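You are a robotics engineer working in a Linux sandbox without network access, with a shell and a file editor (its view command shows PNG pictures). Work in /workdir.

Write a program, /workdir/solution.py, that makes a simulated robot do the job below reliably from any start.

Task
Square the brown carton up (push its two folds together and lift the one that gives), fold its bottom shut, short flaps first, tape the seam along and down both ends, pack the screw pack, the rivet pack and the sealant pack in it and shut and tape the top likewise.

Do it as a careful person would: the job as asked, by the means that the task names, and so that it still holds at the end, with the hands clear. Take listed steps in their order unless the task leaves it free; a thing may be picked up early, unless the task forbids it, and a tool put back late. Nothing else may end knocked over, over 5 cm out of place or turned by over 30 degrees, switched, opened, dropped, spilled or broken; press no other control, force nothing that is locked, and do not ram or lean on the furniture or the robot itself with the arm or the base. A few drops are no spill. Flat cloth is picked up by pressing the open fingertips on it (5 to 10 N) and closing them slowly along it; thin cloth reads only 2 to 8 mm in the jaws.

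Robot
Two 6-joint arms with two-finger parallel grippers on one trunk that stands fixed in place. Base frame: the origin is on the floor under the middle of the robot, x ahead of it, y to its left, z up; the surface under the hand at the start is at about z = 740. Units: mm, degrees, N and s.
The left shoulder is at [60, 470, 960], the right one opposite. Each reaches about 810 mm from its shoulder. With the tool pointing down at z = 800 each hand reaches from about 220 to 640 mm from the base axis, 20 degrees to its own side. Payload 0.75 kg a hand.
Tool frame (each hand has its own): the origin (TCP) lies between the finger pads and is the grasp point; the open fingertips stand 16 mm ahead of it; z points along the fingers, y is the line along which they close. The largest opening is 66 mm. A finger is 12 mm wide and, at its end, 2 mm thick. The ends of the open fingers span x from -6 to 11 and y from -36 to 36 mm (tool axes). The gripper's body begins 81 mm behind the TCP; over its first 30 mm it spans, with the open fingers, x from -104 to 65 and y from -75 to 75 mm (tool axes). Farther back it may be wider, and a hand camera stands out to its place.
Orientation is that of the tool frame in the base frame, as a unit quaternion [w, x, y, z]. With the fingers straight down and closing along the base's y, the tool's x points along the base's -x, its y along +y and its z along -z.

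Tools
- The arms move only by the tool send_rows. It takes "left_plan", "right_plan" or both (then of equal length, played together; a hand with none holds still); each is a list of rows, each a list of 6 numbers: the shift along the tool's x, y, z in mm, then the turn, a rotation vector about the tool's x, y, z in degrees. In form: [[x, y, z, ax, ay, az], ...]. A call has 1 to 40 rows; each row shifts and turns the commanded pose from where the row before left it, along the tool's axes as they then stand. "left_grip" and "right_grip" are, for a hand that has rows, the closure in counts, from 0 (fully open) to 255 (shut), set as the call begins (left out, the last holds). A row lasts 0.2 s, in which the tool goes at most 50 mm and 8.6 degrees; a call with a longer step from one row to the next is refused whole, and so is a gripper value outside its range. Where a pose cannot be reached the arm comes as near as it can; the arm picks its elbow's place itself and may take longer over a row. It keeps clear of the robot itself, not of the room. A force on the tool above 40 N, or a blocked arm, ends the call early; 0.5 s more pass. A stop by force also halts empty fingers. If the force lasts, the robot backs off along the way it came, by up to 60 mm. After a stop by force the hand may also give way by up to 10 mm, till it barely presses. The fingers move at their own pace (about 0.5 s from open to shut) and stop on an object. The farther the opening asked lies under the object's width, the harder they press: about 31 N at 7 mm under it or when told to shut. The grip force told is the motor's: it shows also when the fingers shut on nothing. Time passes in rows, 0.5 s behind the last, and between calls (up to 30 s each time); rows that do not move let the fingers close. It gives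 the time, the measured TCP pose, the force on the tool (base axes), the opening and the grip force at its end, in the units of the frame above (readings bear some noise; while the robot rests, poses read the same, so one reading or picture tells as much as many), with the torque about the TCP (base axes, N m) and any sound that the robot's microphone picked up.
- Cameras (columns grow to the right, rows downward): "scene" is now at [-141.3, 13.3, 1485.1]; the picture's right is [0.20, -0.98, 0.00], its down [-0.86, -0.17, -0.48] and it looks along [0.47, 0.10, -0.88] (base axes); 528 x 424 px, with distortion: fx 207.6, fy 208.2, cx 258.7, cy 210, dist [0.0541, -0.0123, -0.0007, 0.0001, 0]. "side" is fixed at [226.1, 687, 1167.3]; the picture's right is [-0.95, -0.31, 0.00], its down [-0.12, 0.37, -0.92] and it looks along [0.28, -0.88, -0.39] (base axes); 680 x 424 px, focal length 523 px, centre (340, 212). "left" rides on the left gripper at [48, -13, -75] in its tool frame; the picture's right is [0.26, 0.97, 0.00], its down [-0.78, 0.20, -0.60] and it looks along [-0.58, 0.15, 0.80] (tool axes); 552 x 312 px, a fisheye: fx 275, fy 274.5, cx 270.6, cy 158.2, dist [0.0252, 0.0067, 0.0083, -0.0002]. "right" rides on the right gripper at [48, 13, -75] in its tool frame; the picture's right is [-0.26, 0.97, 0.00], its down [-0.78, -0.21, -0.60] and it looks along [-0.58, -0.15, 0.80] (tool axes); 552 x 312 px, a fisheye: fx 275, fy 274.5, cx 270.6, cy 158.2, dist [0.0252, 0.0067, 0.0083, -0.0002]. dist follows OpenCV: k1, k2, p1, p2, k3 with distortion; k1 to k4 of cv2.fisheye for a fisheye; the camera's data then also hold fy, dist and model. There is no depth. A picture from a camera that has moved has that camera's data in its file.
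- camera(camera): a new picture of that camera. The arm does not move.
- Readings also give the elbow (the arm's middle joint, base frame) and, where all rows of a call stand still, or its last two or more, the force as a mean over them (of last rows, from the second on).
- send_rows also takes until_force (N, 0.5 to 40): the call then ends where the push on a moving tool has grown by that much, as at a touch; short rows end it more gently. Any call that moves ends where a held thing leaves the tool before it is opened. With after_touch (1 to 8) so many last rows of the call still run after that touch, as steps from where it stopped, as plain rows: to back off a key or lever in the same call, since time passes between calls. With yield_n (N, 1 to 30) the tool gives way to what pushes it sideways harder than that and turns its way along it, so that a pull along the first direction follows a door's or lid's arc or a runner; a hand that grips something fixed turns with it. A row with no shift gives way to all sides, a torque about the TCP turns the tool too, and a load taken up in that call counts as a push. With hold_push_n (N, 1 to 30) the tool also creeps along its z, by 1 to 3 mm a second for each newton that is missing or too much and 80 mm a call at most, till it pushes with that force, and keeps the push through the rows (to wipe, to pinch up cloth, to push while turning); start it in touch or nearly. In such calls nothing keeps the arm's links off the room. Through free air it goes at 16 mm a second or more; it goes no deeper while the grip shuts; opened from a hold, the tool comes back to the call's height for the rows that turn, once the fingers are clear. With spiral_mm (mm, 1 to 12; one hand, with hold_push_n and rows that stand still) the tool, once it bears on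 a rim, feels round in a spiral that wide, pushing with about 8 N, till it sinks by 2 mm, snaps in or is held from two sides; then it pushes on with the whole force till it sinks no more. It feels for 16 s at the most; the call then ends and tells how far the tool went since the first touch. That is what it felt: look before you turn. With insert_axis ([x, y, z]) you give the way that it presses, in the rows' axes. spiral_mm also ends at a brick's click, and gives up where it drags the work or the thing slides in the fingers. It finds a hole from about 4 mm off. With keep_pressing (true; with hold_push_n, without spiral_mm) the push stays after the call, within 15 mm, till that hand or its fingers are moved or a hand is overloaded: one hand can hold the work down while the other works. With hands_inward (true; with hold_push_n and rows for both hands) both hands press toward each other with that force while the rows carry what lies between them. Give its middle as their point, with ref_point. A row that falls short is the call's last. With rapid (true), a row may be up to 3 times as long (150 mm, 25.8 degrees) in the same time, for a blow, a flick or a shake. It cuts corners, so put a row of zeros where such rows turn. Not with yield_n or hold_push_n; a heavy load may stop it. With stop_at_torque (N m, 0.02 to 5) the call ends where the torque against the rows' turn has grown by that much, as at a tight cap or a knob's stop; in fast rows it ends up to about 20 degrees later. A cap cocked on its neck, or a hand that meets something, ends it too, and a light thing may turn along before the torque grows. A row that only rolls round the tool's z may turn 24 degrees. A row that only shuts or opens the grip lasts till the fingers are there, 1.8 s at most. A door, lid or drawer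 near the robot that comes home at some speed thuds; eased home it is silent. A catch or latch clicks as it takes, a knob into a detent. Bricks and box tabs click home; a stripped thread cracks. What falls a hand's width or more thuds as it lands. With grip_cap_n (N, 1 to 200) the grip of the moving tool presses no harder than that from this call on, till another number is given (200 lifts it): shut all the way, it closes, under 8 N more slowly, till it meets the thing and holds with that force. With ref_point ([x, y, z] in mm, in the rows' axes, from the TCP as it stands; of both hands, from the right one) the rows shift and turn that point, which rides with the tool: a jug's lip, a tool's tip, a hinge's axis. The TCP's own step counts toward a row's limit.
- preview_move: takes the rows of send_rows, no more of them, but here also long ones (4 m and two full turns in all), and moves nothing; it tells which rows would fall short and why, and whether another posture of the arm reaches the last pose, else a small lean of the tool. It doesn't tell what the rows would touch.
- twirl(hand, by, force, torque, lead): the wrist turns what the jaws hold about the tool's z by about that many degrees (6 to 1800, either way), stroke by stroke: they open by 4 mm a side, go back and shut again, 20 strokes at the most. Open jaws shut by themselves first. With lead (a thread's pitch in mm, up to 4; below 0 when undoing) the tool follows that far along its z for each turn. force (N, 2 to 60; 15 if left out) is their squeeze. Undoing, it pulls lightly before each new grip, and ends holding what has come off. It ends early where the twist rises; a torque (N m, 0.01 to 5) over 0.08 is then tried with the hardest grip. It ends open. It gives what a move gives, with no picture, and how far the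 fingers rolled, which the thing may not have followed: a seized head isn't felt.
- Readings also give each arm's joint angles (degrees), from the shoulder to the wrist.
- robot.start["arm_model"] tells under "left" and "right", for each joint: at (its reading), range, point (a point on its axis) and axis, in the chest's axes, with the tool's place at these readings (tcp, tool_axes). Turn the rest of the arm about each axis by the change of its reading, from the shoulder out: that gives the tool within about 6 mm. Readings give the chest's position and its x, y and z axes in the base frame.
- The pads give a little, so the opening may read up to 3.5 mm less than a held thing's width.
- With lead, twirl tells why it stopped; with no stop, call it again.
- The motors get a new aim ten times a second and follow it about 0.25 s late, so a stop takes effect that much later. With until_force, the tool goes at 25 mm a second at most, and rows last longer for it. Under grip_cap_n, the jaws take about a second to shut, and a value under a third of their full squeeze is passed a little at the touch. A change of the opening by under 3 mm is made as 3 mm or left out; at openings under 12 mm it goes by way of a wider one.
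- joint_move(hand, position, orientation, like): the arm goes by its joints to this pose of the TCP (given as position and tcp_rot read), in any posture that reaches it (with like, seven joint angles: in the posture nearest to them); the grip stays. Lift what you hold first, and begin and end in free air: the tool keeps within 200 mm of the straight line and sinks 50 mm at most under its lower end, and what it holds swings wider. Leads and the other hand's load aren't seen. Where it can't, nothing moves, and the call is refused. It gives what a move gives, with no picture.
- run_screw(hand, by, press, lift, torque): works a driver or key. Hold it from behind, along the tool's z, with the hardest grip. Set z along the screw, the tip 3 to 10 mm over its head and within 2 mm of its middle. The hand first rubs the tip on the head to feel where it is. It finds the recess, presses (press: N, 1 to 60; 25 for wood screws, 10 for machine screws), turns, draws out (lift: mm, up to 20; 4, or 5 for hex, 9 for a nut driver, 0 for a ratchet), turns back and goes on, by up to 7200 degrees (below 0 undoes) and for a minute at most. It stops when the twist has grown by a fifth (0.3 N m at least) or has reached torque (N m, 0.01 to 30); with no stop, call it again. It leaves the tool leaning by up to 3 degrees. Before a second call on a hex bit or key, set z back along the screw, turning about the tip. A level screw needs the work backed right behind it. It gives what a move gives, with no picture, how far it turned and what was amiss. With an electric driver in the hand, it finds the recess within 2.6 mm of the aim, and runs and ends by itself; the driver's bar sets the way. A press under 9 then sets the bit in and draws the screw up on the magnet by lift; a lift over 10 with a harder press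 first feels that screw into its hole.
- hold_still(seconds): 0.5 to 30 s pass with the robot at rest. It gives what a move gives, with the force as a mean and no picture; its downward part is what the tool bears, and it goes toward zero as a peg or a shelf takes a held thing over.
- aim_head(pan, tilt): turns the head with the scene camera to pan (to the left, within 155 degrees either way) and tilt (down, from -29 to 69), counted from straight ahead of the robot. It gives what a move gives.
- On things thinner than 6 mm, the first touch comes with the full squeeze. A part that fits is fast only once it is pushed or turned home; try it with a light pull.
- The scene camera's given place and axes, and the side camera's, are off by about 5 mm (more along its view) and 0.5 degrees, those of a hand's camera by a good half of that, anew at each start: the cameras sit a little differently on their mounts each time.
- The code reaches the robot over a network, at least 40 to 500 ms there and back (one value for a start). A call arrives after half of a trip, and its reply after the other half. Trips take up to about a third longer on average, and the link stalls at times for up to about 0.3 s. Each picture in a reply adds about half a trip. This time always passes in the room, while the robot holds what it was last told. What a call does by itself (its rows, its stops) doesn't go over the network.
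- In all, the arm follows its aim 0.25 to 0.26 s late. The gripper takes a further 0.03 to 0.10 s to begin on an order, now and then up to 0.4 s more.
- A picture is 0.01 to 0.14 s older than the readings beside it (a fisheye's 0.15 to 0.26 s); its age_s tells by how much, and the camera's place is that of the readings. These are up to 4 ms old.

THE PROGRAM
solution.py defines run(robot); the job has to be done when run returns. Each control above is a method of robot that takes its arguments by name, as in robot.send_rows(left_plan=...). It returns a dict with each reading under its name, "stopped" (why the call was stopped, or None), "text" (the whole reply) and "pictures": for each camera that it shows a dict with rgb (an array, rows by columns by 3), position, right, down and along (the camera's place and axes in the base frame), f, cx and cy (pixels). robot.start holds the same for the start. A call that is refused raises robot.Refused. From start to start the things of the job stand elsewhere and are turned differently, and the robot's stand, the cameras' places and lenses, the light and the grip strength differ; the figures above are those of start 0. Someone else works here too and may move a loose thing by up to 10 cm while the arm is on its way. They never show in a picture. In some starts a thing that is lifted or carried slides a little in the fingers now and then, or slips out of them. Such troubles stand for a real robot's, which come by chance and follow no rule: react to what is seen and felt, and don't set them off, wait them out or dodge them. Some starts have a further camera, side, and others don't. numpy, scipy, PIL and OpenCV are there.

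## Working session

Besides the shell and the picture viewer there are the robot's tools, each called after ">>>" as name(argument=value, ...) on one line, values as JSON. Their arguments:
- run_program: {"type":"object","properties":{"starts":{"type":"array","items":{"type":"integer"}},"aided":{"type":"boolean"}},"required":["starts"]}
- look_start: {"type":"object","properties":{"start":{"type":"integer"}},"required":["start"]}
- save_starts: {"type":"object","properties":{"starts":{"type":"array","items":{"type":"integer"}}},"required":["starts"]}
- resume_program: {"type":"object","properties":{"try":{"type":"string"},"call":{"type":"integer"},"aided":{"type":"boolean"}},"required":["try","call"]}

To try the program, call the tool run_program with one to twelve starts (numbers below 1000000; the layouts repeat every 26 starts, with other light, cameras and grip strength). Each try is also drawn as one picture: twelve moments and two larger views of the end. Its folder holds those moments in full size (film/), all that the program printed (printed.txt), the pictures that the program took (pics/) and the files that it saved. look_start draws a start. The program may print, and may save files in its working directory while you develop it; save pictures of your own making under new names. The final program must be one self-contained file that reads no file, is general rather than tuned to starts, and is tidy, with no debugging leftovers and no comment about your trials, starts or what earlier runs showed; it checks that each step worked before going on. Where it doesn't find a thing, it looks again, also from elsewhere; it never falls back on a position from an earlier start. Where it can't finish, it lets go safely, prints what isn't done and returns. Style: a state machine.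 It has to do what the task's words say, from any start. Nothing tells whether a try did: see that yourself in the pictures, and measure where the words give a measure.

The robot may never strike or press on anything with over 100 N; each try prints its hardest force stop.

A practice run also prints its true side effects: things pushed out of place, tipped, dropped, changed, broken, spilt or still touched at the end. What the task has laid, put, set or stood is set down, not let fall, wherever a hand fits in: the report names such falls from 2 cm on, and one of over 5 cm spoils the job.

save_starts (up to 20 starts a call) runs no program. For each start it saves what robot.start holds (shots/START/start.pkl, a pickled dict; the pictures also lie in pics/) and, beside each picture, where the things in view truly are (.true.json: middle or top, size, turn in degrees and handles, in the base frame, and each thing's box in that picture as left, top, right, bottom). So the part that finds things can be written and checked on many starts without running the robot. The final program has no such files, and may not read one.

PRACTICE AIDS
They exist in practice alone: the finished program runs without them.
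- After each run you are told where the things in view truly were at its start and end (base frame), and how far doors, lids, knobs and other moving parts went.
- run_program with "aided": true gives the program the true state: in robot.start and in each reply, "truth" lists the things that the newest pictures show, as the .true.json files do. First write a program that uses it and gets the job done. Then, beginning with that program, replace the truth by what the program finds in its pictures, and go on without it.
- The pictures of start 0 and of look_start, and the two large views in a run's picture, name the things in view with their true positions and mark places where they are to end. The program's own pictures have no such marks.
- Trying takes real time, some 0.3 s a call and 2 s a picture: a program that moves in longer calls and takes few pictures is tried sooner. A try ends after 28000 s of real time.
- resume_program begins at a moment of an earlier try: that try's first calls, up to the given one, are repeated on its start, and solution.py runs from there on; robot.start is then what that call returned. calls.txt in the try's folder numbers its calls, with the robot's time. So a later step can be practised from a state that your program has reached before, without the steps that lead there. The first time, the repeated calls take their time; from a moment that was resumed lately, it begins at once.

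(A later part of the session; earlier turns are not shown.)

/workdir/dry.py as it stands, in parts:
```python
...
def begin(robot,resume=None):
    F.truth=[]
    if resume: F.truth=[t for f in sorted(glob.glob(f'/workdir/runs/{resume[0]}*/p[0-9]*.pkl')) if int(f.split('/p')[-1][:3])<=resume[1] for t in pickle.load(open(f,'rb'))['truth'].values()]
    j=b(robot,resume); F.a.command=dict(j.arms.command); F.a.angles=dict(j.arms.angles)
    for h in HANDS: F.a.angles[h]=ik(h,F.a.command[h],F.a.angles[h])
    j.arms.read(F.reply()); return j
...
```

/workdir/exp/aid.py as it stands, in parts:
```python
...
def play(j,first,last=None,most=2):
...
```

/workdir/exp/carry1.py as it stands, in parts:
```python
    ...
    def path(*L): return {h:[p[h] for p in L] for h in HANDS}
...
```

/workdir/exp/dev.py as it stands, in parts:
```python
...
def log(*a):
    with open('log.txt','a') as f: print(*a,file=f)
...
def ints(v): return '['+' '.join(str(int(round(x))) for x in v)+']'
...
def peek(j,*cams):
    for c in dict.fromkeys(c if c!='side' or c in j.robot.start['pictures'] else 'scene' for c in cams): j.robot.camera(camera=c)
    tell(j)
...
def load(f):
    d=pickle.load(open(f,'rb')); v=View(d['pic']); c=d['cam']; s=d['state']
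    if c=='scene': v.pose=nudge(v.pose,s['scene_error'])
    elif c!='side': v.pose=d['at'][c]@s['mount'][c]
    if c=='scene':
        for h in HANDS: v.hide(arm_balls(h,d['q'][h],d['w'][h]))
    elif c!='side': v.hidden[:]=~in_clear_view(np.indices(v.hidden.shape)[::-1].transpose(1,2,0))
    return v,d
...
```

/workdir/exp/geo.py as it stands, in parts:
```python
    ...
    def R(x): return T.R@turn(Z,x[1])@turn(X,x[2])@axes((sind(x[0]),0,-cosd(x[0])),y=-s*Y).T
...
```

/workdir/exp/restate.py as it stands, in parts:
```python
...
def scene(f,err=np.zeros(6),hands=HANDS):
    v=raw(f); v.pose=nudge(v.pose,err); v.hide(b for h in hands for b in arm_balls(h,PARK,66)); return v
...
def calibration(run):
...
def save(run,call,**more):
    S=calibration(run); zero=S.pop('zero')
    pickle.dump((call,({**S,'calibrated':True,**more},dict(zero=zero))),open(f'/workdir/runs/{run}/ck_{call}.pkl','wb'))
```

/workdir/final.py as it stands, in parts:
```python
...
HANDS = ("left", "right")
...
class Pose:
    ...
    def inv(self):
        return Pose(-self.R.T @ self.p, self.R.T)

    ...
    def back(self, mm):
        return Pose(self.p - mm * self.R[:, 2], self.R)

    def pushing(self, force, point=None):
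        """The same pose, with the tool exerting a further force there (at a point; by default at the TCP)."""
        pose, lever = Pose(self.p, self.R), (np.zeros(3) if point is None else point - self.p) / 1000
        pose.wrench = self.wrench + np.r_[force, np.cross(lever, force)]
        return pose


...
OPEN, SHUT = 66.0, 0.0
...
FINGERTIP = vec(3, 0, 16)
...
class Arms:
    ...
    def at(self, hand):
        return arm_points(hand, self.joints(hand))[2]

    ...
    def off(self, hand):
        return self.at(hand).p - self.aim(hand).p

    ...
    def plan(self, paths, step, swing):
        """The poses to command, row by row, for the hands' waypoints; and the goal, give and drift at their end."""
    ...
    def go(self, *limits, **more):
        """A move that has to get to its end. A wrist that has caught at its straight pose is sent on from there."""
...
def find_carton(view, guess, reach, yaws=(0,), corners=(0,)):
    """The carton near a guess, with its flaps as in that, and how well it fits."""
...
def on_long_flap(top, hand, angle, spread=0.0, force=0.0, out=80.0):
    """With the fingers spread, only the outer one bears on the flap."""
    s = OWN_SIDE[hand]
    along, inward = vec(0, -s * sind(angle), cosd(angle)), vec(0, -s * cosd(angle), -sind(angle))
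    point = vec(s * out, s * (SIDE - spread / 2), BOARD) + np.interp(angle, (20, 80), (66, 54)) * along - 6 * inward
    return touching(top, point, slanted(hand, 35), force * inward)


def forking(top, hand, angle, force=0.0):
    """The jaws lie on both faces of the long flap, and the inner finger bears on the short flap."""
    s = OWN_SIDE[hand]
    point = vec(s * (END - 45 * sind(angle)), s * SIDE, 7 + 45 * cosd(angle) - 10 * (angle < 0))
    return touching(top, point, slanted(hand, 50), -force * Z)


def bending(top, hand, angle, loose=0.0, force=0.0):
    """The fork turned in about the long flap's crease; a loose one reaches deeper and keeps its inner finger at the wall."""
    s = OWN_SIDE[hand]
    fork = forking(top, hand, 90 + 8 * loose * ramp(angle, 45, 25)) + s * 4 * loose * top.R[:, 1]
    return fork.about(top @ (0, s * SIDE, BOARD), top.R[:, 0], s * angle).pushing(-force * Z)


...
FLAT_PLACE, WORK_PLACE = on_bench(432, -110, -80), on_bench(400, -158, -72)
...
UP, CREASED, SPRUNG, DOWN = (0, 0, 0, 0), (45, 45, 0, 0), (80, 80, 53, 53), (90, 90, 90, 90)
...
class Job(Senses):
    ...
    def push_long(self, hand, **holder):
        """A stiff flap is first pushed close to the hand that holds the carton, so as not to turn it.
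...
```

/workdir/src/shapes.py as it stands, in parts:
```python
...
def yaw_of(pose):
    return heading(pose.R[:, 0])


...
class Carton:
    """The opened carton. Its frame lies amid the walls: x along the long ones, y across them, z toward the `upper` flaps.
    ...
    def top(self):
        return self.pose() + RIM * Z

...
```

View /workdir/v/a.png

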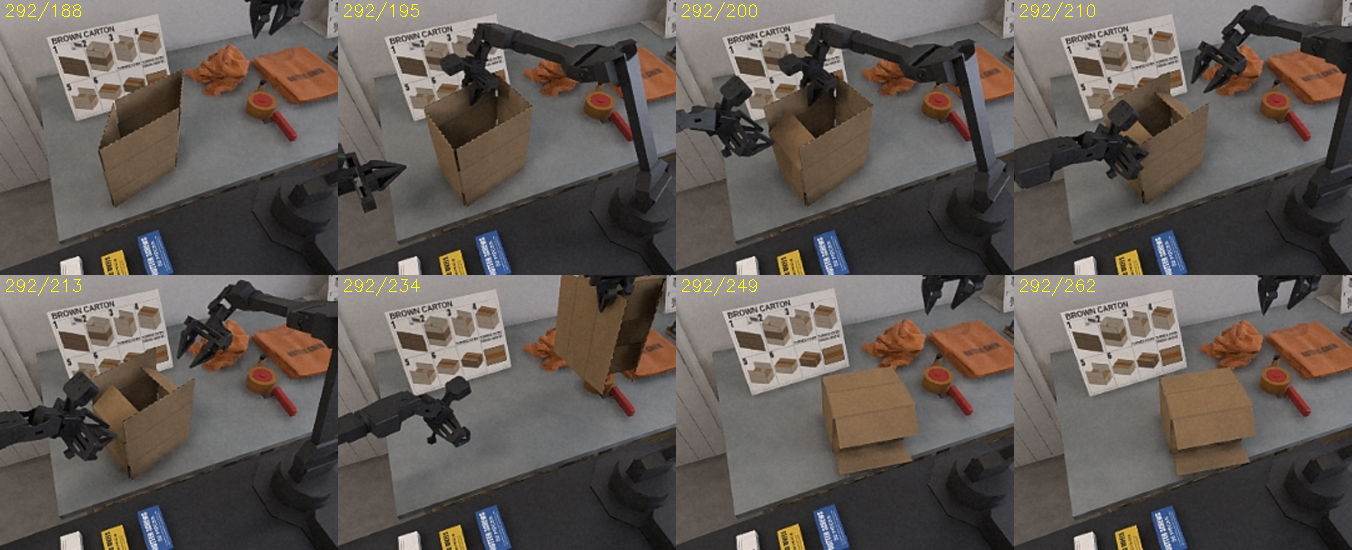

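```bash
cd /workdir && python3 - <<'X'
import sys; sys.path.insert(0,'exp')
from restate import *
for run in ('127_start292','127_start293','127_start294','127_start290'):
    L=[l.split() for l in open(f'runs/{run}/calls.txt')]
    cams=[i for i,l in enumerate(L) if l[-1]=='camera']
    a,b=next((a,b) for a,b in zip(cams,cams[1:]) if b-a>=15 and a>140 and all(l[-1]=='send_rows' for l in L[a+1:b]) and float(L[b][1])-float(L[a][1])<70 and b-a<23)
    print(run,L[a][0],np.round(np.diff([float(l[1]) for l in L[a:b+1]]),1).tolist())
run='127_start292'; S=calibration(run)
v=scene('runs/127_start292/pics/213_scene.png',S['scene_error'],hands=())
c,sh=find_carton(v,Carton(WORK_PLACE,upper=CREASED),40,(-4,0,4),(-5,0,5)); print(c.place.p,yaw_of(c.place),c.corner,sh)
for call in (183,190): save(run,call,carton=c,snag=None)
X
sed -n '/^def begin/,/^def [a-z]*(.*):$/p' exp/dev.py | head -30; grep -n "def peek" -A12 exp/dev.py | head -30
```

```text
127_start292 183 [2.4, 3.0, 4.7, 0.8, 1.8, 1.7, 1.2, 1.8, 3.3, 7.6, 8.7, 1.2, 1.5, 1.1, 1.8, 2.4, 4.0, 4.2, 0.1]
127_start293 167 [2.7, 3.1, 3.9, 1.9, 1.7, 1.1, 2.1, 3.3, 7.7, 1.5, 1.0, 2.1, 2.7, 4.1, 4.3, 0.1]
127_start294 168 [2.8, 3.1, 4.2, 1.9, 1.7, 1.5, 2.1, 3.3, 7.8, 1.5, 1.1, 2.1, 2.5, 4.2, 4.1, 0.2]
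127_start290 174 [2.8, 3.1, 4.1, 1.9, 1.7, 1.1, 1.9, 3.4, 7.7, 2.0, 1.5, 2.1, 2.5, 4.1, 4.4, 0.1]
errors [0.4 0.2 0.4 0.3 0.3 0.2 0.1 0.2 0.3 0.2 0.2 0.2]
[ 407.3 -170.4  740. ] -69.85264598513571 86.45756057649652 0.75
def begin(robot,resume=None):
    P=Proxy(robot); j=Job(P); P.job=j
    if resume:
        P.n,(a,b)=pickle.load(open(glob.glob(f'/workdir/runs/{resume[0]}*/ck_{resume[1]}.pkl')[0],'rb')); j.__dict__.update(a); j.arms.__dict__.update(b)
        if 'command' not in b: j.arms.resume(*HANDS)
        elif 'goal' not in b:
            for h in HANDS: j.arms.goal[h]=min(postures(h,b['command'][h]),key=lambda q:np.abs(q-b.get('angles',j.arms.angles)[h]).sum())+b['zero'][h]
    return j
def mark(j,name=''):
47:def peek(j,*cams):
48-    for c in dict.fromkeys(c if c!='side' or c in j.robot.start['pictures'] else 'scene' for c in cams): j.robot.camera(camera=c)
49-    tell(j)
50-def tell(j):
51-    o=f'   truth@{j.robot.n}:'
52-    for n,t in sorted(j.robot.seen.items()):
53-        if 'now' in t and (abs(t['now'])>2.5 and short(n)!='Kw'): o+=f" {short(n)}={t['now']:.0f}"
54-        elif n in('brown carton','red tape gun'): o+=f" [{n.split()[-1]} {' '.join(str(int(x)) for x in t['centre'])} y{t['yaw']:.0f} t{t['tilt']:.0f}]"
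55-    log(o)
56-def load(f):
57-    d=pickle.load(open(f,'rb')); v=View(d['pic']); c=d['cam']; s=d['state']
58-    if c=='scene': v.pose=nudge(v.pose,s['scene_error'])
59-    elif c!='side': v.pose=d['at'][c]@s['mount'][c]
```

```bash
cd /workdir && cp runs/127_start292/ck_190.pkl /tmp/x.pkl && python3 - <<'X'
import pickle
c,s=pickle.load(open('/tmp/x.pkl','rb')); pickle.dump((186,s),open('/workdir/runs/127_start292/ck_186.pkl','wb'))
X
cat > solution.py <<'X'
import sys; sys.path.insert(0,'/workdir/exp')
from aid import *
def run(robot):
    j=begin(robot,('127_start292',186)); log(robot.start['text'][:900]); arms=j.arms; top=j.carton.top(); arms.opening.update(left=16,right=16)
    def say(t): log('>>',t,'w',arms.width,'off',*[ints(top.R.T@arms.off(h)) for h in HANDS],'tips',*[ints(top.inv()@(arms.at(h)@FINGERTIP)) for h in HANDS]); peek(j,'scene','right')
    say('start')
    arms.go(swing=3, **{h: bending(top, h, 45, 1, 5) for h in HANDS}); say('45')
    arms.go(swing=3, grip={h: SHUT for h in HANDS}, wait=2, **{h: [bending(top, h, a, force=4) for a in (45, 52)] for h in HANDS}); say('shut')
    hand='right'; loose = bending(top, hand, 35) + 6 * Z
    arms.go(swing=4, **{hand: loose}); say('loose')
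    arms.go(grip={hand: 16}, wait=1); say('open')
    arms.go(15, **{hand: [loose.back(45), loose.back(85)]}); say('back')
    arms.go(20, grip={hand: SHUT}, **{hand: [on_long_flap(top, hand, 0, 0, out=140), on_long_flap(top, hand, 0, 0,0,15)]}); say('approach')
X
```

```text
Traceback (most recent call last):
  File "<stdin>", line 2, in <module>
ModuleNotFoundError: No module named 'dev'
```

>>> resume_program(try="127_start292", call=186, aided=true)

```text
start 292: the program crashed; ended at 399 s after 0 calls; force stops 0; side effects: parcel is still touched; parcel back bottom is still touched; parcel screws is still touched; parcel rivets is still touched; parcel sealant is still touched; parcel left bottom is still touched; picture: runs/128_start292/film.png
truly, at the start (base frame, mm): screw pack middle [325.0, -59.0, 760.0], turned -176.0 degrees; brown carton inside top [520.0, -322.0, 829.0], turned -89.0 degrees; rivet pack middle [403.0, 58.0, 758.0], turned -75.0 degrees; sealant pack middle [571.0, -24.0, 757.0], turned 172.0 degrees; brown carton front bottom flap middle [471.0, -323.0, 742.0], turned to 0.1 degrees (shut 90.0, open 0.0); brown carton left bottom flap middle [474.0, -288.0, 749.0], turned to 0.0 degrees (shut 90.0, open 0.0); brown carton back bottom flap middle [474.0, -493.0, 752.0], turned to 0.0 degrees (shut 90.0, open 0.0); brown carton right bottom flap middle [479.0, -528.0, 745.0], turned to -0.0 degrees (shut 90.0, open 0.0); brown carton left wall middle [564.0, -286.0, 749.0], turned to 2.0 degrees (shut 90.0, open 0.0); brown carton back wall middle [568.0, -491.0, 752.0], turned to 178.0 degrees (shut 90.0, open 0.0); red tape gun middle [470.0, -688.0, 769.0], turned -5.0 degrees; brown carton left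 top flap middle [654.0, -284.0, 749.0], turned to 0.0 degrees (shut 90.0, open 0.0); brown carton front top flap middle [659.0, -319.0, 742.0], turned to 0.0 degrees (shut 90.0, open 0.0); brown carton back top flap middle [662.0, -489.0, 752.0], turned to -0.0 degrees (shut 90.0, open 0.0); brown carton right top flap middle [659.0, -524.0, 745.0], turned to 0.0 degrees (shut 90.0, open 0.0)
truly, at the end (base frame, mm): brown carton middle [326.0, -195.0, 877.0], turned -74.0 degrees; screw pack middle [75.0, -89.0, 853.0], turned -91.0 degrees; brown carton inside top [409.0, -171.0, 921.0], turned -74.0 degrees; rivet pack middle [76.0, 0.0, 851.0], turned -91.0 degrees; sealant pack middle [66.0, 93.0, 850.0], turned 88.0 degrees; brown carton left bottom flap middle [388.0, -94.0, 922.0], turned to 92.3 degrees (shut 90.0, open 0.0); brown carton right bottom flap middle [430.0, -246.0, 925.0], turned to 87.3 degrees (shut 90.0, open 0.0); brown carton front bottom flap middle [345.0, -190.0, 965.0], turned to 28.1 degrees (shut 90.0, open 0.0); brown carton back bottom flap middle [474.0, -151.0, 966.0], turned to 26.2 degrees (shut 90.0, open 0.0); brown carton back wall middle [492.0, -145.0, 877.0], turned to 89.3 degrees (shut 90.0, open 0.0); brown carton left wall middle [375.0, -53.0, 877.0], turned to 90.7 degrees (shut 90.0, open 0.0); brown carton right wall middle [443.0, -287.0, 876.0], turned to 90.7 degrees (shut 90.0, open 0.0); brown carton left top flap middle [375.0, -53.0, 787.0], turned to -0.2 degrees (shut 90.0, open 0.0); brown carton front top flap middle [325.0, -195.0, 783.0], turned to -0.7 degrees (shut 90.0, open 0.0); brown carton back top flap middle [491.0, -145.0, 783.0], turned to 1.4 degrees (shut 90.0, open 0.0); brown carton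 right top flap middle [442.0, -287.0, 787.0], turned to 0.4 degrees (shut 90.0, open 0.0)
truly, parts that move: brown carton front bottom flap turns from 90 (shut) to 0 (open) degrees: 0.1 at the start, -1.1 to 28.2 on the way, 28.1 at the end; brown carton left bottom flap turns from 90 (shut) to 0 (open) degrees: 0 at the start, 0 to 112.5 on the way, 92.3 at the end; brown carton back bottom flap turns from 90 (shut) to 0 (open) degrees: 0 at the start, -8.8 to 26.2 on the way, 26.2 at the end; brown carton right bottom flap turns from 90 (shut) to 0 (open) degrees: -0 at the start, -0.5 to 103.7 on the way, 87.3 at the end; brown carton left wall turns from 90 (shut) to 0 (open) degrees: 2 at the start, 2 to 90.7 on the way, 90.7 at the end; brown carton back wall turns from 90 (shut) to 0 (open) degrees: 178 at the start, 89.3 to 178 on the way, 89.3 at the end; brown carton left top flap turns from 90 (shut) to 0 (open) degrees: 0 at the start, -0.2 to 0 on the way, -0.2 at the end; brown carton front top flap turns from 90 (shut) to 0 (open) degrees: 0 at the start, -0.7 to 1.6 on the way, -0.7 at the end
Traceback (most recent call last):
  File "solution.py", line 4, in run
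    j=begin(robot,('127_start292',186)); log(robot.start['text'][:900]); arms=j.arms; top=j.carton.top(); arms.opening.update(left=16,right=16)
  File "/workdir/exp/dev.py", line 40, in begin
    P.n,(a,b)=pickle.load(open(glob.glob(f'/workdir/runs/{resume[0]}*/ck_{resume[1]}.pkl')[0],'rb')); j.__dict__.update(a); j.arms.__dict__.update(b)
                               ~~~~~~~~~~~~~~~~~~~~~~~~~~~~~~~~~~~~~~~~~~~~~~~~~~~~~~~~~~~^^^
IndexError: list index out of range
```

```bash
cd /workdir && python3 - <<'X'
import sys; sys.path.insert(0,'exp')
from restate import *
c,s=pickle.load(open('/tmp/x.pkl','rb')); pickle.dump((186,s),open('/workdir/runs/127_start292/ck_186.pkl','wb'))
X
ls runs/127_start292/*.pkl
```

```text
runs/127_start292/cal.pkl
runs/127_start292/ck_183.pkl
runs/127_start292/ck_186.pkl
runs/127_start292/ck_190.pkl
```

>>> resume_program(try="127_start292", call=186, aided=true)

```text
start 292: the program ran to its end; ended at 412 s after 20 calls; force stops 0; side effects: parcel is still touched; parcel front bottom is still touched; parcel screws is still touched; parcel rivets is still touched; parcel sealant is still touched; parcel left bottom is still touched; picture: runs/129_start292/film.png
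truly, at the start (base frame, mm): screw pack middle [325.0, -59.0, 760.0], turned -176.0 degrees; brown carton inside top [520.0, -322.0, 829.0], turned -89.0 degrees; rivet pack middle [403.0, 58.0, 758.0], turned -75.0 degrees; sealant pack middle [571.0, -24.0, 757.0], turned 172.0 degrees; brown carton front bottom flap middle [471.0, -323.0, 742.0], turned to 0.1 degrees (shut 90.0, open 0.0); brown carton left bottom flap middle [474.0, -288.0, 749.0], turned to 0.0 degrees (shut 90.0, open 0.0); brown carton back bottom flap middle [474.0, -493.0, 752.0], turned to 0.0 degrees (shut 90.0, open 0.0); brown carton right bottom flap middle [479.0, -528.0, 745.0], turned to -0.0 degrees (shut 90.0, open 0.0); brown carton left wall middle [564.0, -286.0, 749.0], turned to 2.0 degrees (shut 90.0, open 0.0); brown carton back wall middle [568.0, -491.0, 752.0], turned to 178.0 degrees (shut 90.0, open 0.0); red tape gun middle [470.0, -688.0, 769.0], turned -5.0 degrees; brown carton left top flap middle [654.0, -284.0, 749.0], turned to 0.0 degrees (shut 90.0, open 0.0); brown carton front top flap middle [659.0, -319.0, 742.0], turned to 0.0 degrees (shut 90.0, open 0.0); brown carton back top flap middle [662.0, -489.0, 752.0], turned to -0.0 degrees (shut 90.0, open 0.0); brown carton right top flap middle [659.0, -524.0, 745.0], turned to 0.0 degrees (shut 90.0, open 0.0)
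truly, at the end (base frame, mm): brown carton middle [323.0, -196.0, 878.0], turned -74.0 degrees; screw pack middle [75.0, -89.0, 853.0], turned -91.0 degrees; brown carton inside top [406.0, -171.0, 923.0], turned -74.0 degrees; rivet pack middle [76.0, 0.0, 851.0], turned -91.0 degrees; sealant pack middle [66.0, 93.0, 850.0], turned 88.0 degrees; brown carton back bottom flap middle [475.0, -149.0, 970.0], turned to 18.9 degrees (shut 90.0, open 0.0); brown carton left bottom flap middle [384.0, -95.0, 925.0], turned to 88.6 degrees (shut 90.0, open 0.0); brown carton front bottom flap middle [352.0, -186.0, 959.0], turned to 45.4 degrees (shut 90.0, open 0.0); brown carton left wall middle [372.0, -54.0, 876.0], turned to 90.3 degrees (shut 90.0, open 0.0); brown carton back wall middle [489.0, -146.0, 878.0], turned to 89.7 degrees (shut 90.0, open 0.0); brown carton right bottom flap middle [428.0, -246.0, 929.0], turned to 87.2 degrees (shut 90.0, open 0.0); brown carton left top flap middle [372.0, -56.0, 786.0], turned to -0.2 degrees (shut 90.0, open 0.0); brown carton front top flap middle [323.0, -198.0, 785.0], turned to -0.0 degrees (shut 90.0, open 0.0); brown carton right wall middle [441.0, -288.0, 880.0], turned to 90.3 degrees (shut 90.0, open 0.0); brown carton back top flap middle [490.0, -148.0, 785.0], turned to -0.5 degrees (shut 90.0, open 0.0); brown carton right top flap middle [441.0, -289.0, 791.0], turned to 0.4 degrees (shut 90.0, open 0.0)
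truly, parts that move: brown carton front bottom flap turns from 90 (shut) to 0 (open) degrees: 0.1 at the start, 0.1 to 45.4 on the way, 45.4 at the end; brown carton left bottom flap turns from 90 (shut) to 0 (open) degrees: 0 at the start, 0 to 96.8 on the way, 88.6 at the end; brown carton back bottom flap turns from 90 (shut) to 0 (open) degrees: 0 at the start, 0 to 41.6 on the way, 18.9 at the end; brown carton right bottom flap turns from 90 (shut) to 0 (open) degrees: -0 at the start, -0 to 108.8 on the way, 87.2 at the end; brown carton left wall turns from 90 (shut) to 0 (open) degrees: 2 at the start, 2 to 90.7 on the way, 90.3 at the end; brown carton back wall turns from 90 (shut) to 0 (open) degrees: 178 at the start, 89.3 to 178 on the way, 89.7 at the end; brown carton left top flap turns from 90 (shut) to 0 (open) degrees: 0 at the start, -0.2 to 0 on the way, -0.2 at the end; brown carton front top flap turns from 90 (shut) to 0 (open) degrees: 0 at the start, -0.7 to 0 on the way, -0 at the end
```

```bash
cd /workdir && grep -av "^#" runs/129*/log.txt | cut -c1-420 | head -30; python3 - <<'X'
import cv2,numpy as np,glob
D='runs/129_start292/'
S=sorted(glob.glob(D+'p*_scene.png')); R=sorted(glob.glob(D+'p*_right.png'))
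k=[0,2,4,5,6]
a=[cv2.resize(cv2.imread(S[i])[110:270,170:330],(300,300),interpolation=cv2.INTER_CUBIC) for i in k]
b=[cv2.resize(cv2.imread(R[i])[:,100:450],(300,267)) for i in k]
cv2.imwrite('v/a.png',np.vstack([np.hstack(a),np.hstack(b)]))
X
```

```text
clock: 398.7
left_position: [303.1, -115.5, 936.7]
left_tcp_rot: [0.117, 0.347, 0.786, -0.499]
left_contact_force: [-1.3, 2.4, 1.3]
left_torque: [0.29, -0.31, 0.09]
left_gripper_width: 16.3
left_grasp_force: 2.8
left_joint angles: [56.2, 36.8, 0.0, 79.4, 76.6, 39.4, -44.8]
left_elbow: [186.2, 280.7, 1163.8]
right_position: [514.8, -226.8, 946.9]
right_tcp_rot: [-0.142, 0.365, 0.764, 0.512]
right_contact_force: [-1.0, -0.2, 6.5]
right_torque: [-1.68, 0.61, 0.09]
right_gripper_width: 15.4
right_grasp_force: 1.5
right_joint angles: [8.9, 25.4, 0.0, 99.5, 77.5, 60.8, 13.7]
right_elbow: [239.9, -442.2, 1204.9]
left joints allow a turn about the tool's z of: [130.0, -220.0]
right joints allow a turn about the tool's z of: [160.0, -180.0]
chest position: [-0.1, 0.0, 960.0]
chest axes: [[1.0, 0.0, 0.0002], [0.0, 1.0, -0.0001], [-0.0002, 0.0001, 1.0]]
head pan, tilt: [-20.0, 50.0]
stopped in row 
>> start w {'left': 16.3, 'right': 15.4} off [0 0 0] [0 0 0] tips [-75 -76 11] [73 88 13]
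   truth@188: Kbf=26 [carton 326 -195 877 y-74 t90] fbf=28 lbf=92 lw=91 rbf=87 rw=91
>> 45 w {'left': 16.3, 'right': 15.4} off [1 10 1] [-4 1 5] tips [-75 -77 9] [73 88 13]
   truth@191: Kbf=26 [carton 326 -195 877 y-74 t90] fbf=28 lbf=92 lw=91 rbf=87 rw=91
>> shut w {'left': 3.1, 'right': 5.0} off [0 10 4] [-7 -1 6] tips [-76 -74 10] [70 82 11]
   truth@194: Kbf=42 [carton 324 -195 877 y-73 t90] fbf=45 lbf=97 lw=91 rbf=109 rw=91
>> loose w {'left': 3.4, 'right': 2.9} off [0 11 3] [-5 -2 1] tips [-77 -73 8] [72 83 13]
```

View /workdir/v/a.png

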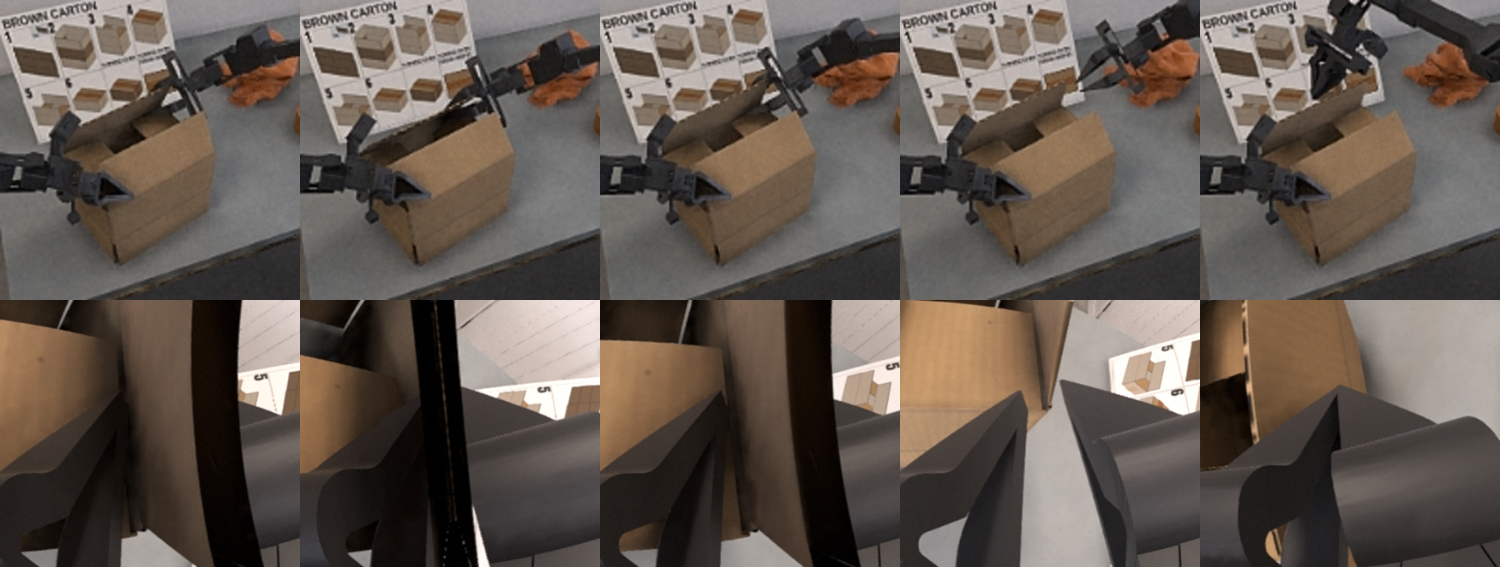

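```bash
cd /workdir && grep -a "stopped in\|>>" runs/129*/log.txt | cut -c1-200; python3 - <<'X'
import cv2,numpy as np,glob
D='runs/127_start292/'
a=cv2.resize(cv2.imread(D+'pics/234_scene.png')[0:230,250:480],(460,460),interpolation=cv2.INTER_CUBIC)
b=cv2.resize(cv2.imread(D+'pics/240_right.png'),(814,460))
cv2.imwrite('v/a.png',np.hstack([a,b]))
X
```

```text
stopped in row 
>> start w {'left': 16.3, 'right': 15.4} off [0 0 0] [0 0 0] tips [-75 -76 11] [73 88 13]
>> 45 w {'left': 16.3, 'right': 15.4} off [1 10 1] [-4 1 5] tips [-75 -77 9] [73 88 13]
>> shut w {'left': 3.1, 'right': 5.0} off [0 10 4] [-7 -1 6] tips [-76 -74 10] [70 82 11]
>> loose w {'left': 3.4, 'right': 2.9} off [0 11 3] [-5 -2 1] tips [-77 -73 8] [72 83 13]
>> open w {'left': 3.6, 'right': 15.6} off [0 8 3] [-6 -1 2] tips [-76 -76 9] [71 84 15]
>> back w {'left': 3.6, 'right': 15.8} off [0 8 3] [-1 0 1] tips [-77 -76 9] [141 53 58]
>> approach w {'left': 3.4, 'right': 0.0} off [0 9 3] [-1 0 0] tips [-77 -75 9] [14 92 70]
```

View /workdir/v/a.png

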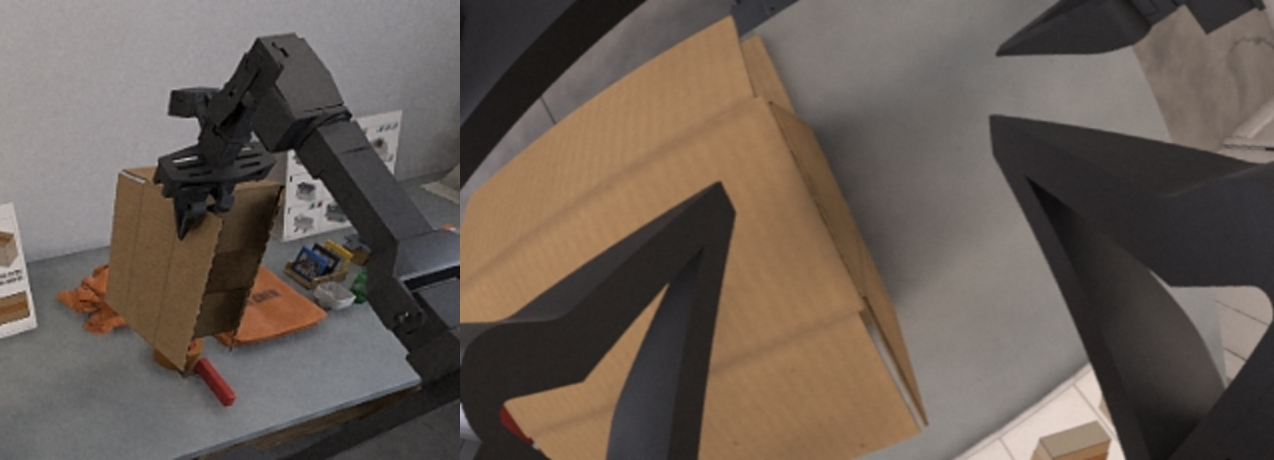

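```bash
cd /workdir && python3 - <<'X'
import sys; sys.path.insert(0,'exp')
from restate import *
c,s=pickle.load(open('/tmp/x.pkl','rb')); pickle.dump((191,s),open('/workdir/runs/127_start292/ck_191.pkl','wb'))
X
cat > solution.py <<'X'
import sys; sys.path.insert(0,'/workdir/exp')
from aid import *
def run(robot):
    j=begin(robot,('127_start292',191)); log(robot.start['text'].replace('\n',' | ')[:1200]); arms=j.arms; top=j.carton.top(); arms.opening.update(left=0,right=16)
    def say(t): log('>>',t,'w',arms.width,'off',*[ints(top.R.T@arms.off(h)) for h in HANDS],'tips',*[ints(top.inv()@(arms.at(h)@FINGERTIP)) for h in HANDS]); peek(j,'scene','right','left')
    say('start')
    arms.go(grip=dict(right=SHUT),wait=2); say('shut')
X
ls runs/127_start292/ck_191.pkl
```

```text
runs/127_start292/ck_191.pkl
```

>>> resume_program(try="127_start292", call=191, aided=true)

```text
start 292: the program ran to its end; ended at 408 s after 7 calls; force stops 0; side effects: parcel is still touched; parcel left bottom is still touched; parcel back bottom is still touched; parcel right bottom is still touched; parcel front bottom is still touched; parcel screws is still touched; picture: runs/130_start292/film.png
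truly, at the start (base frame, mm): screw pack middle [325.0, -59.0, 760.0], turned -176.0 degrees; brown carton inside top [520.0, -322.0, 829.0], turned -89.0 degrees; rivet pack middle [403.0, 58.0, 758.0], turned -75.0 degrees; sealant pack middle [571.0, -24.0, 757.0], turned 172.0 degrees; brown carton front bottom flap middle [471.0, -323.0, 742.0], turned to 0.1 degrees (shut 90.0, open 0.0); brown carton left bottom flap middle [474.0, -288.0, 749.0], turned to 0.0 degrees (shut 90.0, open 0.0); brown carton back bottom flap middle [474.0, -493.0, 752.0], turned to 0.0 degrees (shut 90.0, open 0.0); brown carton right bottom flap middle [479.0, -528.0, 745.0], turned to -0.0 degrees (shut 90.0, open 0.0); brown carton left wall middle [564.0, -286.0, 749.0], turned to 2.0 degrees (shut 90.0, open 0.0); brown carton back wall middle [568.0, -491.0, 752.0], turned to 178.0 degrees (shut 90.0, open 0.0); red tape gun middle [470.0, -688.0, 769.0], turned -5.0 degrees; brown carton left top flap middle [654.0, -284.0, 749.0], turned to 0.0 degrees (shut 90.0, open 0.0); brown carton front top flap middle [659.0, -319.0, 742.0], turned to 0.0 degrees (shut 90.0, open 0.0); brown carton back top flap middle [662.0, -489.0, 752.0], turned to -0.0 degrees (shut 90.0, open 0.0); brown carton right top flap middle [659.0, -524.0, 745.0], turned to 0.0 degrees (shut 90.0, open 0.0)
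truly, at the end (base frame, mm): brown carton middle [316.0, -211.0, 890.0], turned -82.0 degrees; screw pack middle [75.0, -89.0, 853.0], turned -91.0 degrees; brown carton inside top [396.0, -195.0, 943.0], turned -82.0 degrees; rivet pack middle [76.0, 0.0, 851.0], turned -91.0 degrees; sealant pack middle [66.0, 92.0, 850.0], turned 88.0 degrees; brown carton left bottom flap middle [385.0, -120.0, 939.0], turned to 89.3 degrees (shut 90.0, open 0.0); brown carton right bottom flap middle [407.0, -274.0, 957.0], turned to 85.2 degrees (shut 90.0, open 0.0); brown carton front bottom flap middle [336.0, -200.0, 974.0], turned to 44.9 degrees (shut 90.0, open 0.0); brown carton back bottom flap middle [469.0, -185.0, 1000.0], turned to 10.3 degrees (shut 90.0, open 0.0); brown carton left wall middle [386.0, -80.0, 888.0], turned to 88.3 degrees (shut 90.0, open 0.0); brown carton back wall middle [487.0, -191.0, 909.0], turned to 91.7 degrees (shut 90.0, open 0.0); brown carton right wall middle [418.0, -321.0, 911.0], turned to 88.3 degrees (shut 90.0, open 0.0); brown carton left top flap middle [396.0, -87.0, 799.0], turned to -0.2 degrees (shut 90.0, open 0.0); brown carton front top flap middle [326.0, -218.0, 797.0], turned to -1.0 degrees (shut 90.0, open 0.0); brown carton right top flap middle [428.0, -328.0, 822.0], turned to 0.4 degrees (shut 90.0, open 0.0); carton leaflet middle [816.0, -190.0, 873.0], turned -85.0 degrees
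truly, parts that move: brown carton front bottom flap turns from 90 (shut) to 0 (open) degrees: 0.1 at the start, 0.1 to 45.7 on the way, 44.9 at the end; brown carton left bottom flap turns from 90 (shut) to 0 (open) degrees: 0 at the start, 0 to 99.3 on the way, 89.3 at the end; brown carton back bottom flap turns from 90 (shut) to 0 (open) degrees: 0 at the start, 0 to 42 on the way, 10.3 at the end; brown carton right bottom flap turns from 90 (shut) to 0 (open) degrees: -0 at the start, -0 to 110.1 on the way, 85.2 at the end; brown carton left wall turns from 90 (shut) to 0 (open) degrees: 2 at the start, 2 to 90.7 on the way, 88.3 at the end; brown carton back wall turns from 90 (shut) to 0 (open) degrees: 178 at the start, 89.3 to 178 on the way, 91.7 at the end; brown carton left top flap turns from 90 (shut) to 0 (open) degrees: 0 at the start, -0.2 to 0 on the way, -0.2 at the end; brown carton front top flap turns from 90 (shut) to 0 (open) degrees: 0 at the start, -1.2 to 0 on the way, -1 at the end
```

```bash
cd /workdir && grep -av "^#" runs/130*/log.txt | cut -c1-800 | head; python3 - <<'X'
import cv2,numpy as np,glob
D='runs/130_start292/'
a=cv2.resize(cv2.imread(sorted(glob.glob(D+'p*_scene.png'))[0])[110:270,170:330],(312,312),interpolation=cv2.INTER_CUBIC)
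cv2.imwrite('v/a.png',np.hstack([a,cv2.imread(sorted(glob.glob(D+'p*_right.png'))[0]),cv2.imread(sorted(glob.glob(D+'p*_left.png'))[0])]))
X
```

```text
clock: 406.0 | left_position: [299.9, -122.3, 938.0] | left_tcp_rot: [0.077, 0.317, 0.774, -0.542] | left_contact_force: [2.7, -9.1, 2.9] | left_torque: [0.16, -0.39, -0.57] | left_gripper_width: 5.8 | left_grasp_force: 27.1 | left_joint angles: [55.5, 39.3, 0.0, 77.8, 83.3, 43.8, -45.6] | left_elbow: [194.2, 274.7, 1154.8] | right_position: [492.8, -269.9, 982.4] | right_tcp_rot: [-0.222, 0.389, 0.773, 0.448] | right_contact_force: [-1.1, 14.1, -1.2] | right_torque: [-0.29, -0.33, -1.35] | right_gripper_width: 16.3 | right_grasp_force: 1.8 | right_joint angles: [3.6, 21.4, 0.0, 95.5, 64.2, 73.8, 31.0] | right_elbow: [223.9, -460.2, 1217.9] | right joints allow a turn about the tool's z of: [140.0, -200.0] | chest position: [0.0, -0.1, 960.0] | chest axes: [[1.0, 0.0, 0.0], [0.0, 1.0, 0.0]
>> start w {'left': 5.8, 'right': 16.3} off [0 0 0] [0 0 0] tips [-70 -82 13] [106 52 48]
   truth@194: Kbf=3 [carton 312 -210 888 y-83 t84] fbf=46 lbf=89 lw=88 rbf=85 rw=88
>> shut w {'left': 6.0, 'right': 7.7} off [2 2 2] [0 0 1] tips [-68 -81 15] [106 51 49]
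   truth@198: Kbf=10 [carton 316 -211 890 y-82 t84] fbf=45 lbf=89 lw=88 rbf=85 rw=88
```

View /workdir/v/a.png

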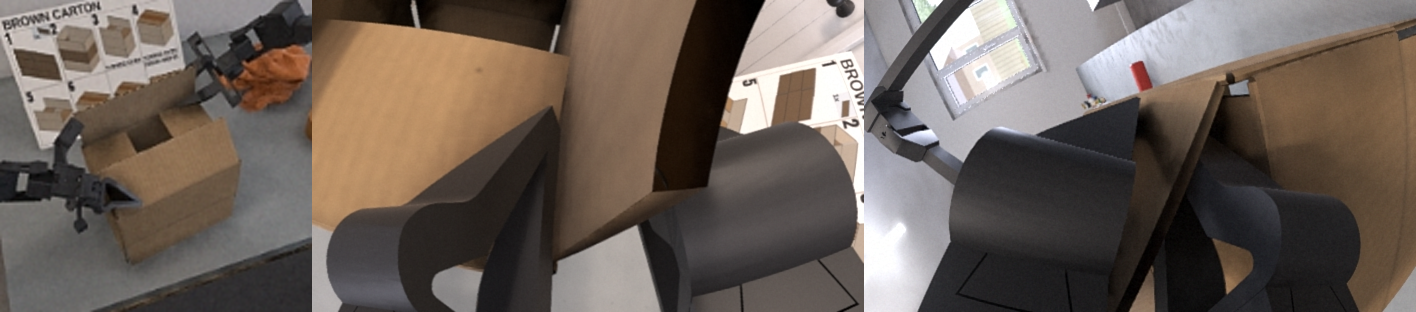

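```bash
cd /workdir && cat > solution.py <<'X'
import sys; sys.path.insert(0,'/workdir/exp')
from aid import *
def run(robot):
    j=begin(robot,('127_start292',191)); arms=j.arms; top=j.carton.top(); arms.opening.update(left=0,right=16)
    def say(t): log('>>',t,'w',arms.width,'off',*[ints(top.R.T@arms.off(h)) for h in HANDS],'tips',*[ints(top.inv()@(arms.at(h)@FINGERTIP)) for h in HANDS]); peek(j,'scene')
    for h,T in (('right',(bending(top,'right',35)+6*Z).back(85)),('left',bending(top,'left',52,force=4))):
        lines,ends=arms.plan({h:[T]},15,7); arms.command[h]=lines[h][-1]
        for s,e in zip((arms.goal,arms.give,arms.drift),ends): s.update(e)
    say('start')
    arms.go(grip=dict(right=44),wait=3); say('wide')
    make_way = [bending(top, "left", a, force=11).pushing(f * top.R[:, 1]) for a, f in ((48, 1), (40, 3), (25, 3), (20, 1), (20, 0))]
    j.push_long('right',left=make_way); say('pushed')
    hand='left'; loose = bending(top, hand, 35) + 6 * Z
    arms.go(swing=4, **{hand: loose}); arms.go(grip={hand: 16}, wait=1); arms.go(15, **{hand: [loose.back(45), loose.back(85)]}); say('left back')
    j.push_long(hand); say('left pushed')
    play(j,'keep_shut','keep_shut')
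X
```

```text
(no output)
```

>>> resume_program(try="127_start292", call=191, aided=true)

```text
start 292: the program ran to its end; ended at 458 s after 28 calls; force stops 0; side effects: parcel screws is still touched; parcel rivets is still touched; parcel sealant is still touched; picture: runs/131_start292/film.png
truly, at the start (base frame, mm): screw pack middle [325.0, -59.0, 760.0], turned -176.0 degrees; brown carton inside top [520.0, -322.0, 829.0], turned -89.0 degrees; rivet pack middle [403.0, 58.0, 758.0], turned -75.0 degrees; sealant pack middle [571.0, -24.0, 757.0], turned 172.0 degrees; brown carton front bottom flap middle [471.0, -323.0, 742.0], turned to 0.1 degrees (shut 90.0, open 0.0); brown carton left bottom flap middle [474.0, -288.0, 749.0], turned to 0.0 degrees (shut 90.0, open 0.0); brown carton back bottom flap middle [474.0, -493.0, 752.0], turned to 0.0 degrees (shut 90.0, open 0.0); brown carton right bottom flap middle [479.0, -528.0, 745.0], turned to -0.0 degrees (shut 90.0, open 0.0); brown carton left wall middle [564.0, -286.0, 749.0], turned to 2.0 degrees (shut 90.0, open 0.0); brown carton back wall middle [568.0, -491.0, 752.0], turned to 178.0 degrees (shut 90.0, open 0.0); red tape gun middle [470.0, -688.0, 769.0], turned -5.0 degrees; brown carton left top flap middle [654.0, -284.0, 749.0], turned to 0.0 degrees (shut 90.0, open 0.0); brown carton front top flap middle [659.0, -319.0, 742.0], turned to 0.0 degrees (shut 90.0, open 0.0); brown carton back top flap middle [662.0, -489.0, 752.0], turned to -0.0 degrees (shut 90.0, open 0.0); brown carton right top flap middle [659.0, -524.0, 745.0], turned to 0.0 degrees (shut 90.0, open 0.0)
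truly, at the end (base frame, mm): brown carton middle [321.0, -574.0, 864.0], turned 51.0 degrees; screw pack middle [75.0, -89.0, 853.0], turned -91.0 degrees; brown carton inside top [341.0, -479.0, 861.0], turned 51.0 degrees; rivet pack middle [76.0, 0.0, 851.0], turned -91.0 degrees; sealant pack middle [66.0, 92.0, 850.0], turned 88.0 degrees; brown carton right wall middle [378.0, -504.0, 985.0], turned to 88.3 degrees (shut 90.0, open 0.0); brown carton right top flap middle [447.0, -561.0, 985.0], turned to 0.8 degrees (shut 90.0, open 0.0); brown carton right bottom flap middle [338.0, -473.0, 942.0], turned to 84.9 degrees (shut 90.0, open 0.0); brown carton back bottom flap middle [355.0, -383.0, 864.0], turned to 5.0 degrees (shut 90.0, open 0.0); brown carton back wall middle [430.0, -440.0, 863.0], turned to 91.7 degrees (shut 90.0, open 0.0); brown carton front bottom flap middle [275.0, -500.0, 863.0], turned to 42.3 degrees (shut 90.0, open 0.0); brown carton back top flap middle [502.0, -499.0, 863.0], turned to 1.0 degrees (shut 90.0, open 0.0); brown carton front top flap middle [395.0, -631.0, 864.0], turned to 4.2 degrees (shut 90.0, open 0.0); brown carton left bottom flap middle [336.0, -479.0, 785.0], turned to 88.3 degrees (shut 90.0, open 0.0); brown carton left wall middle [373.0, -510.0, 742.0], turned to 88.3 degrees (shut 90.0, open 0.0); brown carton left top flap middle [443.0, -566.0, 742.0], turned to 0.8 degrees (shut 90.0, open 0.0)
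truly, parts that move: brown carton front bottom flap turns from 90 (shut) to 0 (open) degrees: 0.1 at the start, 0.1 to 90.3 on the way, 42.3 at the end; brown carton left bottom flap turns from 90 (shut) to 0 (open) degrees: 0 at the start, 0 to 90.9 on the way, 88.3 at the end; brown carton back bottom flap turns from 90 (shut) to 0 (open) degrees: 0 at the start, -0.9 to 5 on the way, 5 at the end; brown carton right bottom flap turns from 90 (shut) to 0 (open) degrees: -0 at the start, -0 to 90 on the way, 84.9 at the end; brown carton left wall turns from 90 (shut) to 0 (open) degrees: 2 at the start, 2 to 92.1 on the way, 88.3 at the end; brown carton back wall turns from 90 (shut) to 0 (open) degrees: 178 at the start, 87.8 to 178 on the way, 91.7 at the end; brown carton left top flap turns from 90 (shut) to 0 (open) degrees: 0 at the start, -0.2 to 1.4 on the way, 0.8 at the end; brown carton front top flap turns from 90 (shut) to 0 (open) degrees: 0 at the start, -1 to 13 on the way, 4.2 at the end
```

```bash
cd /workdir && grep -av "^#" runs/131*/log.txt | cut -c1-170 | head -24
```

```text
>> start w {'left': 5.8, 'right': 16.3} off [7 2 7] [-36 -1 -9] tips [-70 -82 13] [106 52 48]
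   truth@192: Kbf=3 [carton 312 -209 888 y-83 t84] fbf=46 lbf=89 lw=88 rbf=85 rw=88
>> wide w {'left': 5.8, 'right': 43.9} off [7 -5 8] [-32 0 -6] tips [-69 -89 14] [110 52 51]
   truth@194: [carton 303 -212 888 y-84 t86] fbf=44 lbf=90 lw=88 rbf=85 rw=88
>> pushed w {'left': 3.1, 'right': 3.6} off [3 -43 0] [13 9 6] tips [-74 -129 7] [92 15 16]
   truth@199: Ktf=3 [carton 268 -221 879 y-80 t89] fbf=23 ftf=13 lbf=86 lw=91 rbf=86 rw=91
>> left back w {'left': 16.1, 'right': 3.4} off [4 8 -1] [14 6 4] tips [-137 -45 56] [94 13 13]
   truth@203: [carton 264 -221 879 y-79 t90] fbf=22 ftf=4 lbf=84 lw=90 rbf=83 rw=90
>> left pushed w {'left': 66.0, 'right': 3.6} off [8 -16 -1] [15 8 2] tips [-72 -43 8] [95 14 12]
   truth@206: Ktf=3 [carton 266 -210 879 y-81 t90] fbf=90 ftf=3 lbf=90 lw=88 rbf=90 rw=88
-- keep_shut
   truth@217:
   351, in keep_shut 144, in see_carton
!! dev.Trouble: the carton is not as it should be
   truth@218: Kbf=5 [carton 321 -574 864 y51 t92] fbf=42 ftf=4 lbf=88 lw=88 rbf=85 rw=88
== checkpoint 219 after keep_shut
```

```bash
cd /workdir && cat > exp/jam.py <<'X'
import sys; sys.path.insert(0,'/workdir/exp')
from aid import *
def jammed(robot):
    j=begin(robot,('127_start292',191)); arms=j.arms; top=j.carton.top(); arms.opening.update(left=0,right=16)
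    def say(t,*c): log('>>',t,'w',arms.width,'off',*[ints(top.R.T@arms.off(h)) for h in HANDS],'tips',*[ints(top.inv()@(arms.at(h)@FINGERTIP)) for h in HANDS],'F',ints(top.R.T@arms.force['right'])); peek(j,'scene',*c)
    for h,T in (('right',(bending(top,'right',35)+6*Z).back(85)),('left',bending(top,'left',52,force=4))):
        lines,ends=arms.plan({h:[T]},15,7); arms.command[h]=lines[h][-1]
        for s,e in zip((arms.goal,arms.give,arms.drift),ends): s.update(e)
    return j,arms,top,say
X
cat > solution.py <<'X'
import sys; sys.path.insert(0,'/workdir/exp')
from jam import *
def run(robot):
    j,arms,top,say=jammed(robot); loose=bending(top,'right',35)+6*Z
    arms.go(grip=dict(right=44),wait=3); say('wide','right')
    arms.go(10,grip=dict(right=20),right=loose); say('in again','right')
    arms.go(8,4,grip=dict(right=40),right=forking(top,'right',90)); say('upright','right')
    arms.go(8,4,right=forking(top,'right',60)); say('60','right')
    arms.go(12,right=forking(top,'right',60).back(85)); say('out','right')
X
```

```text
(no output)
```

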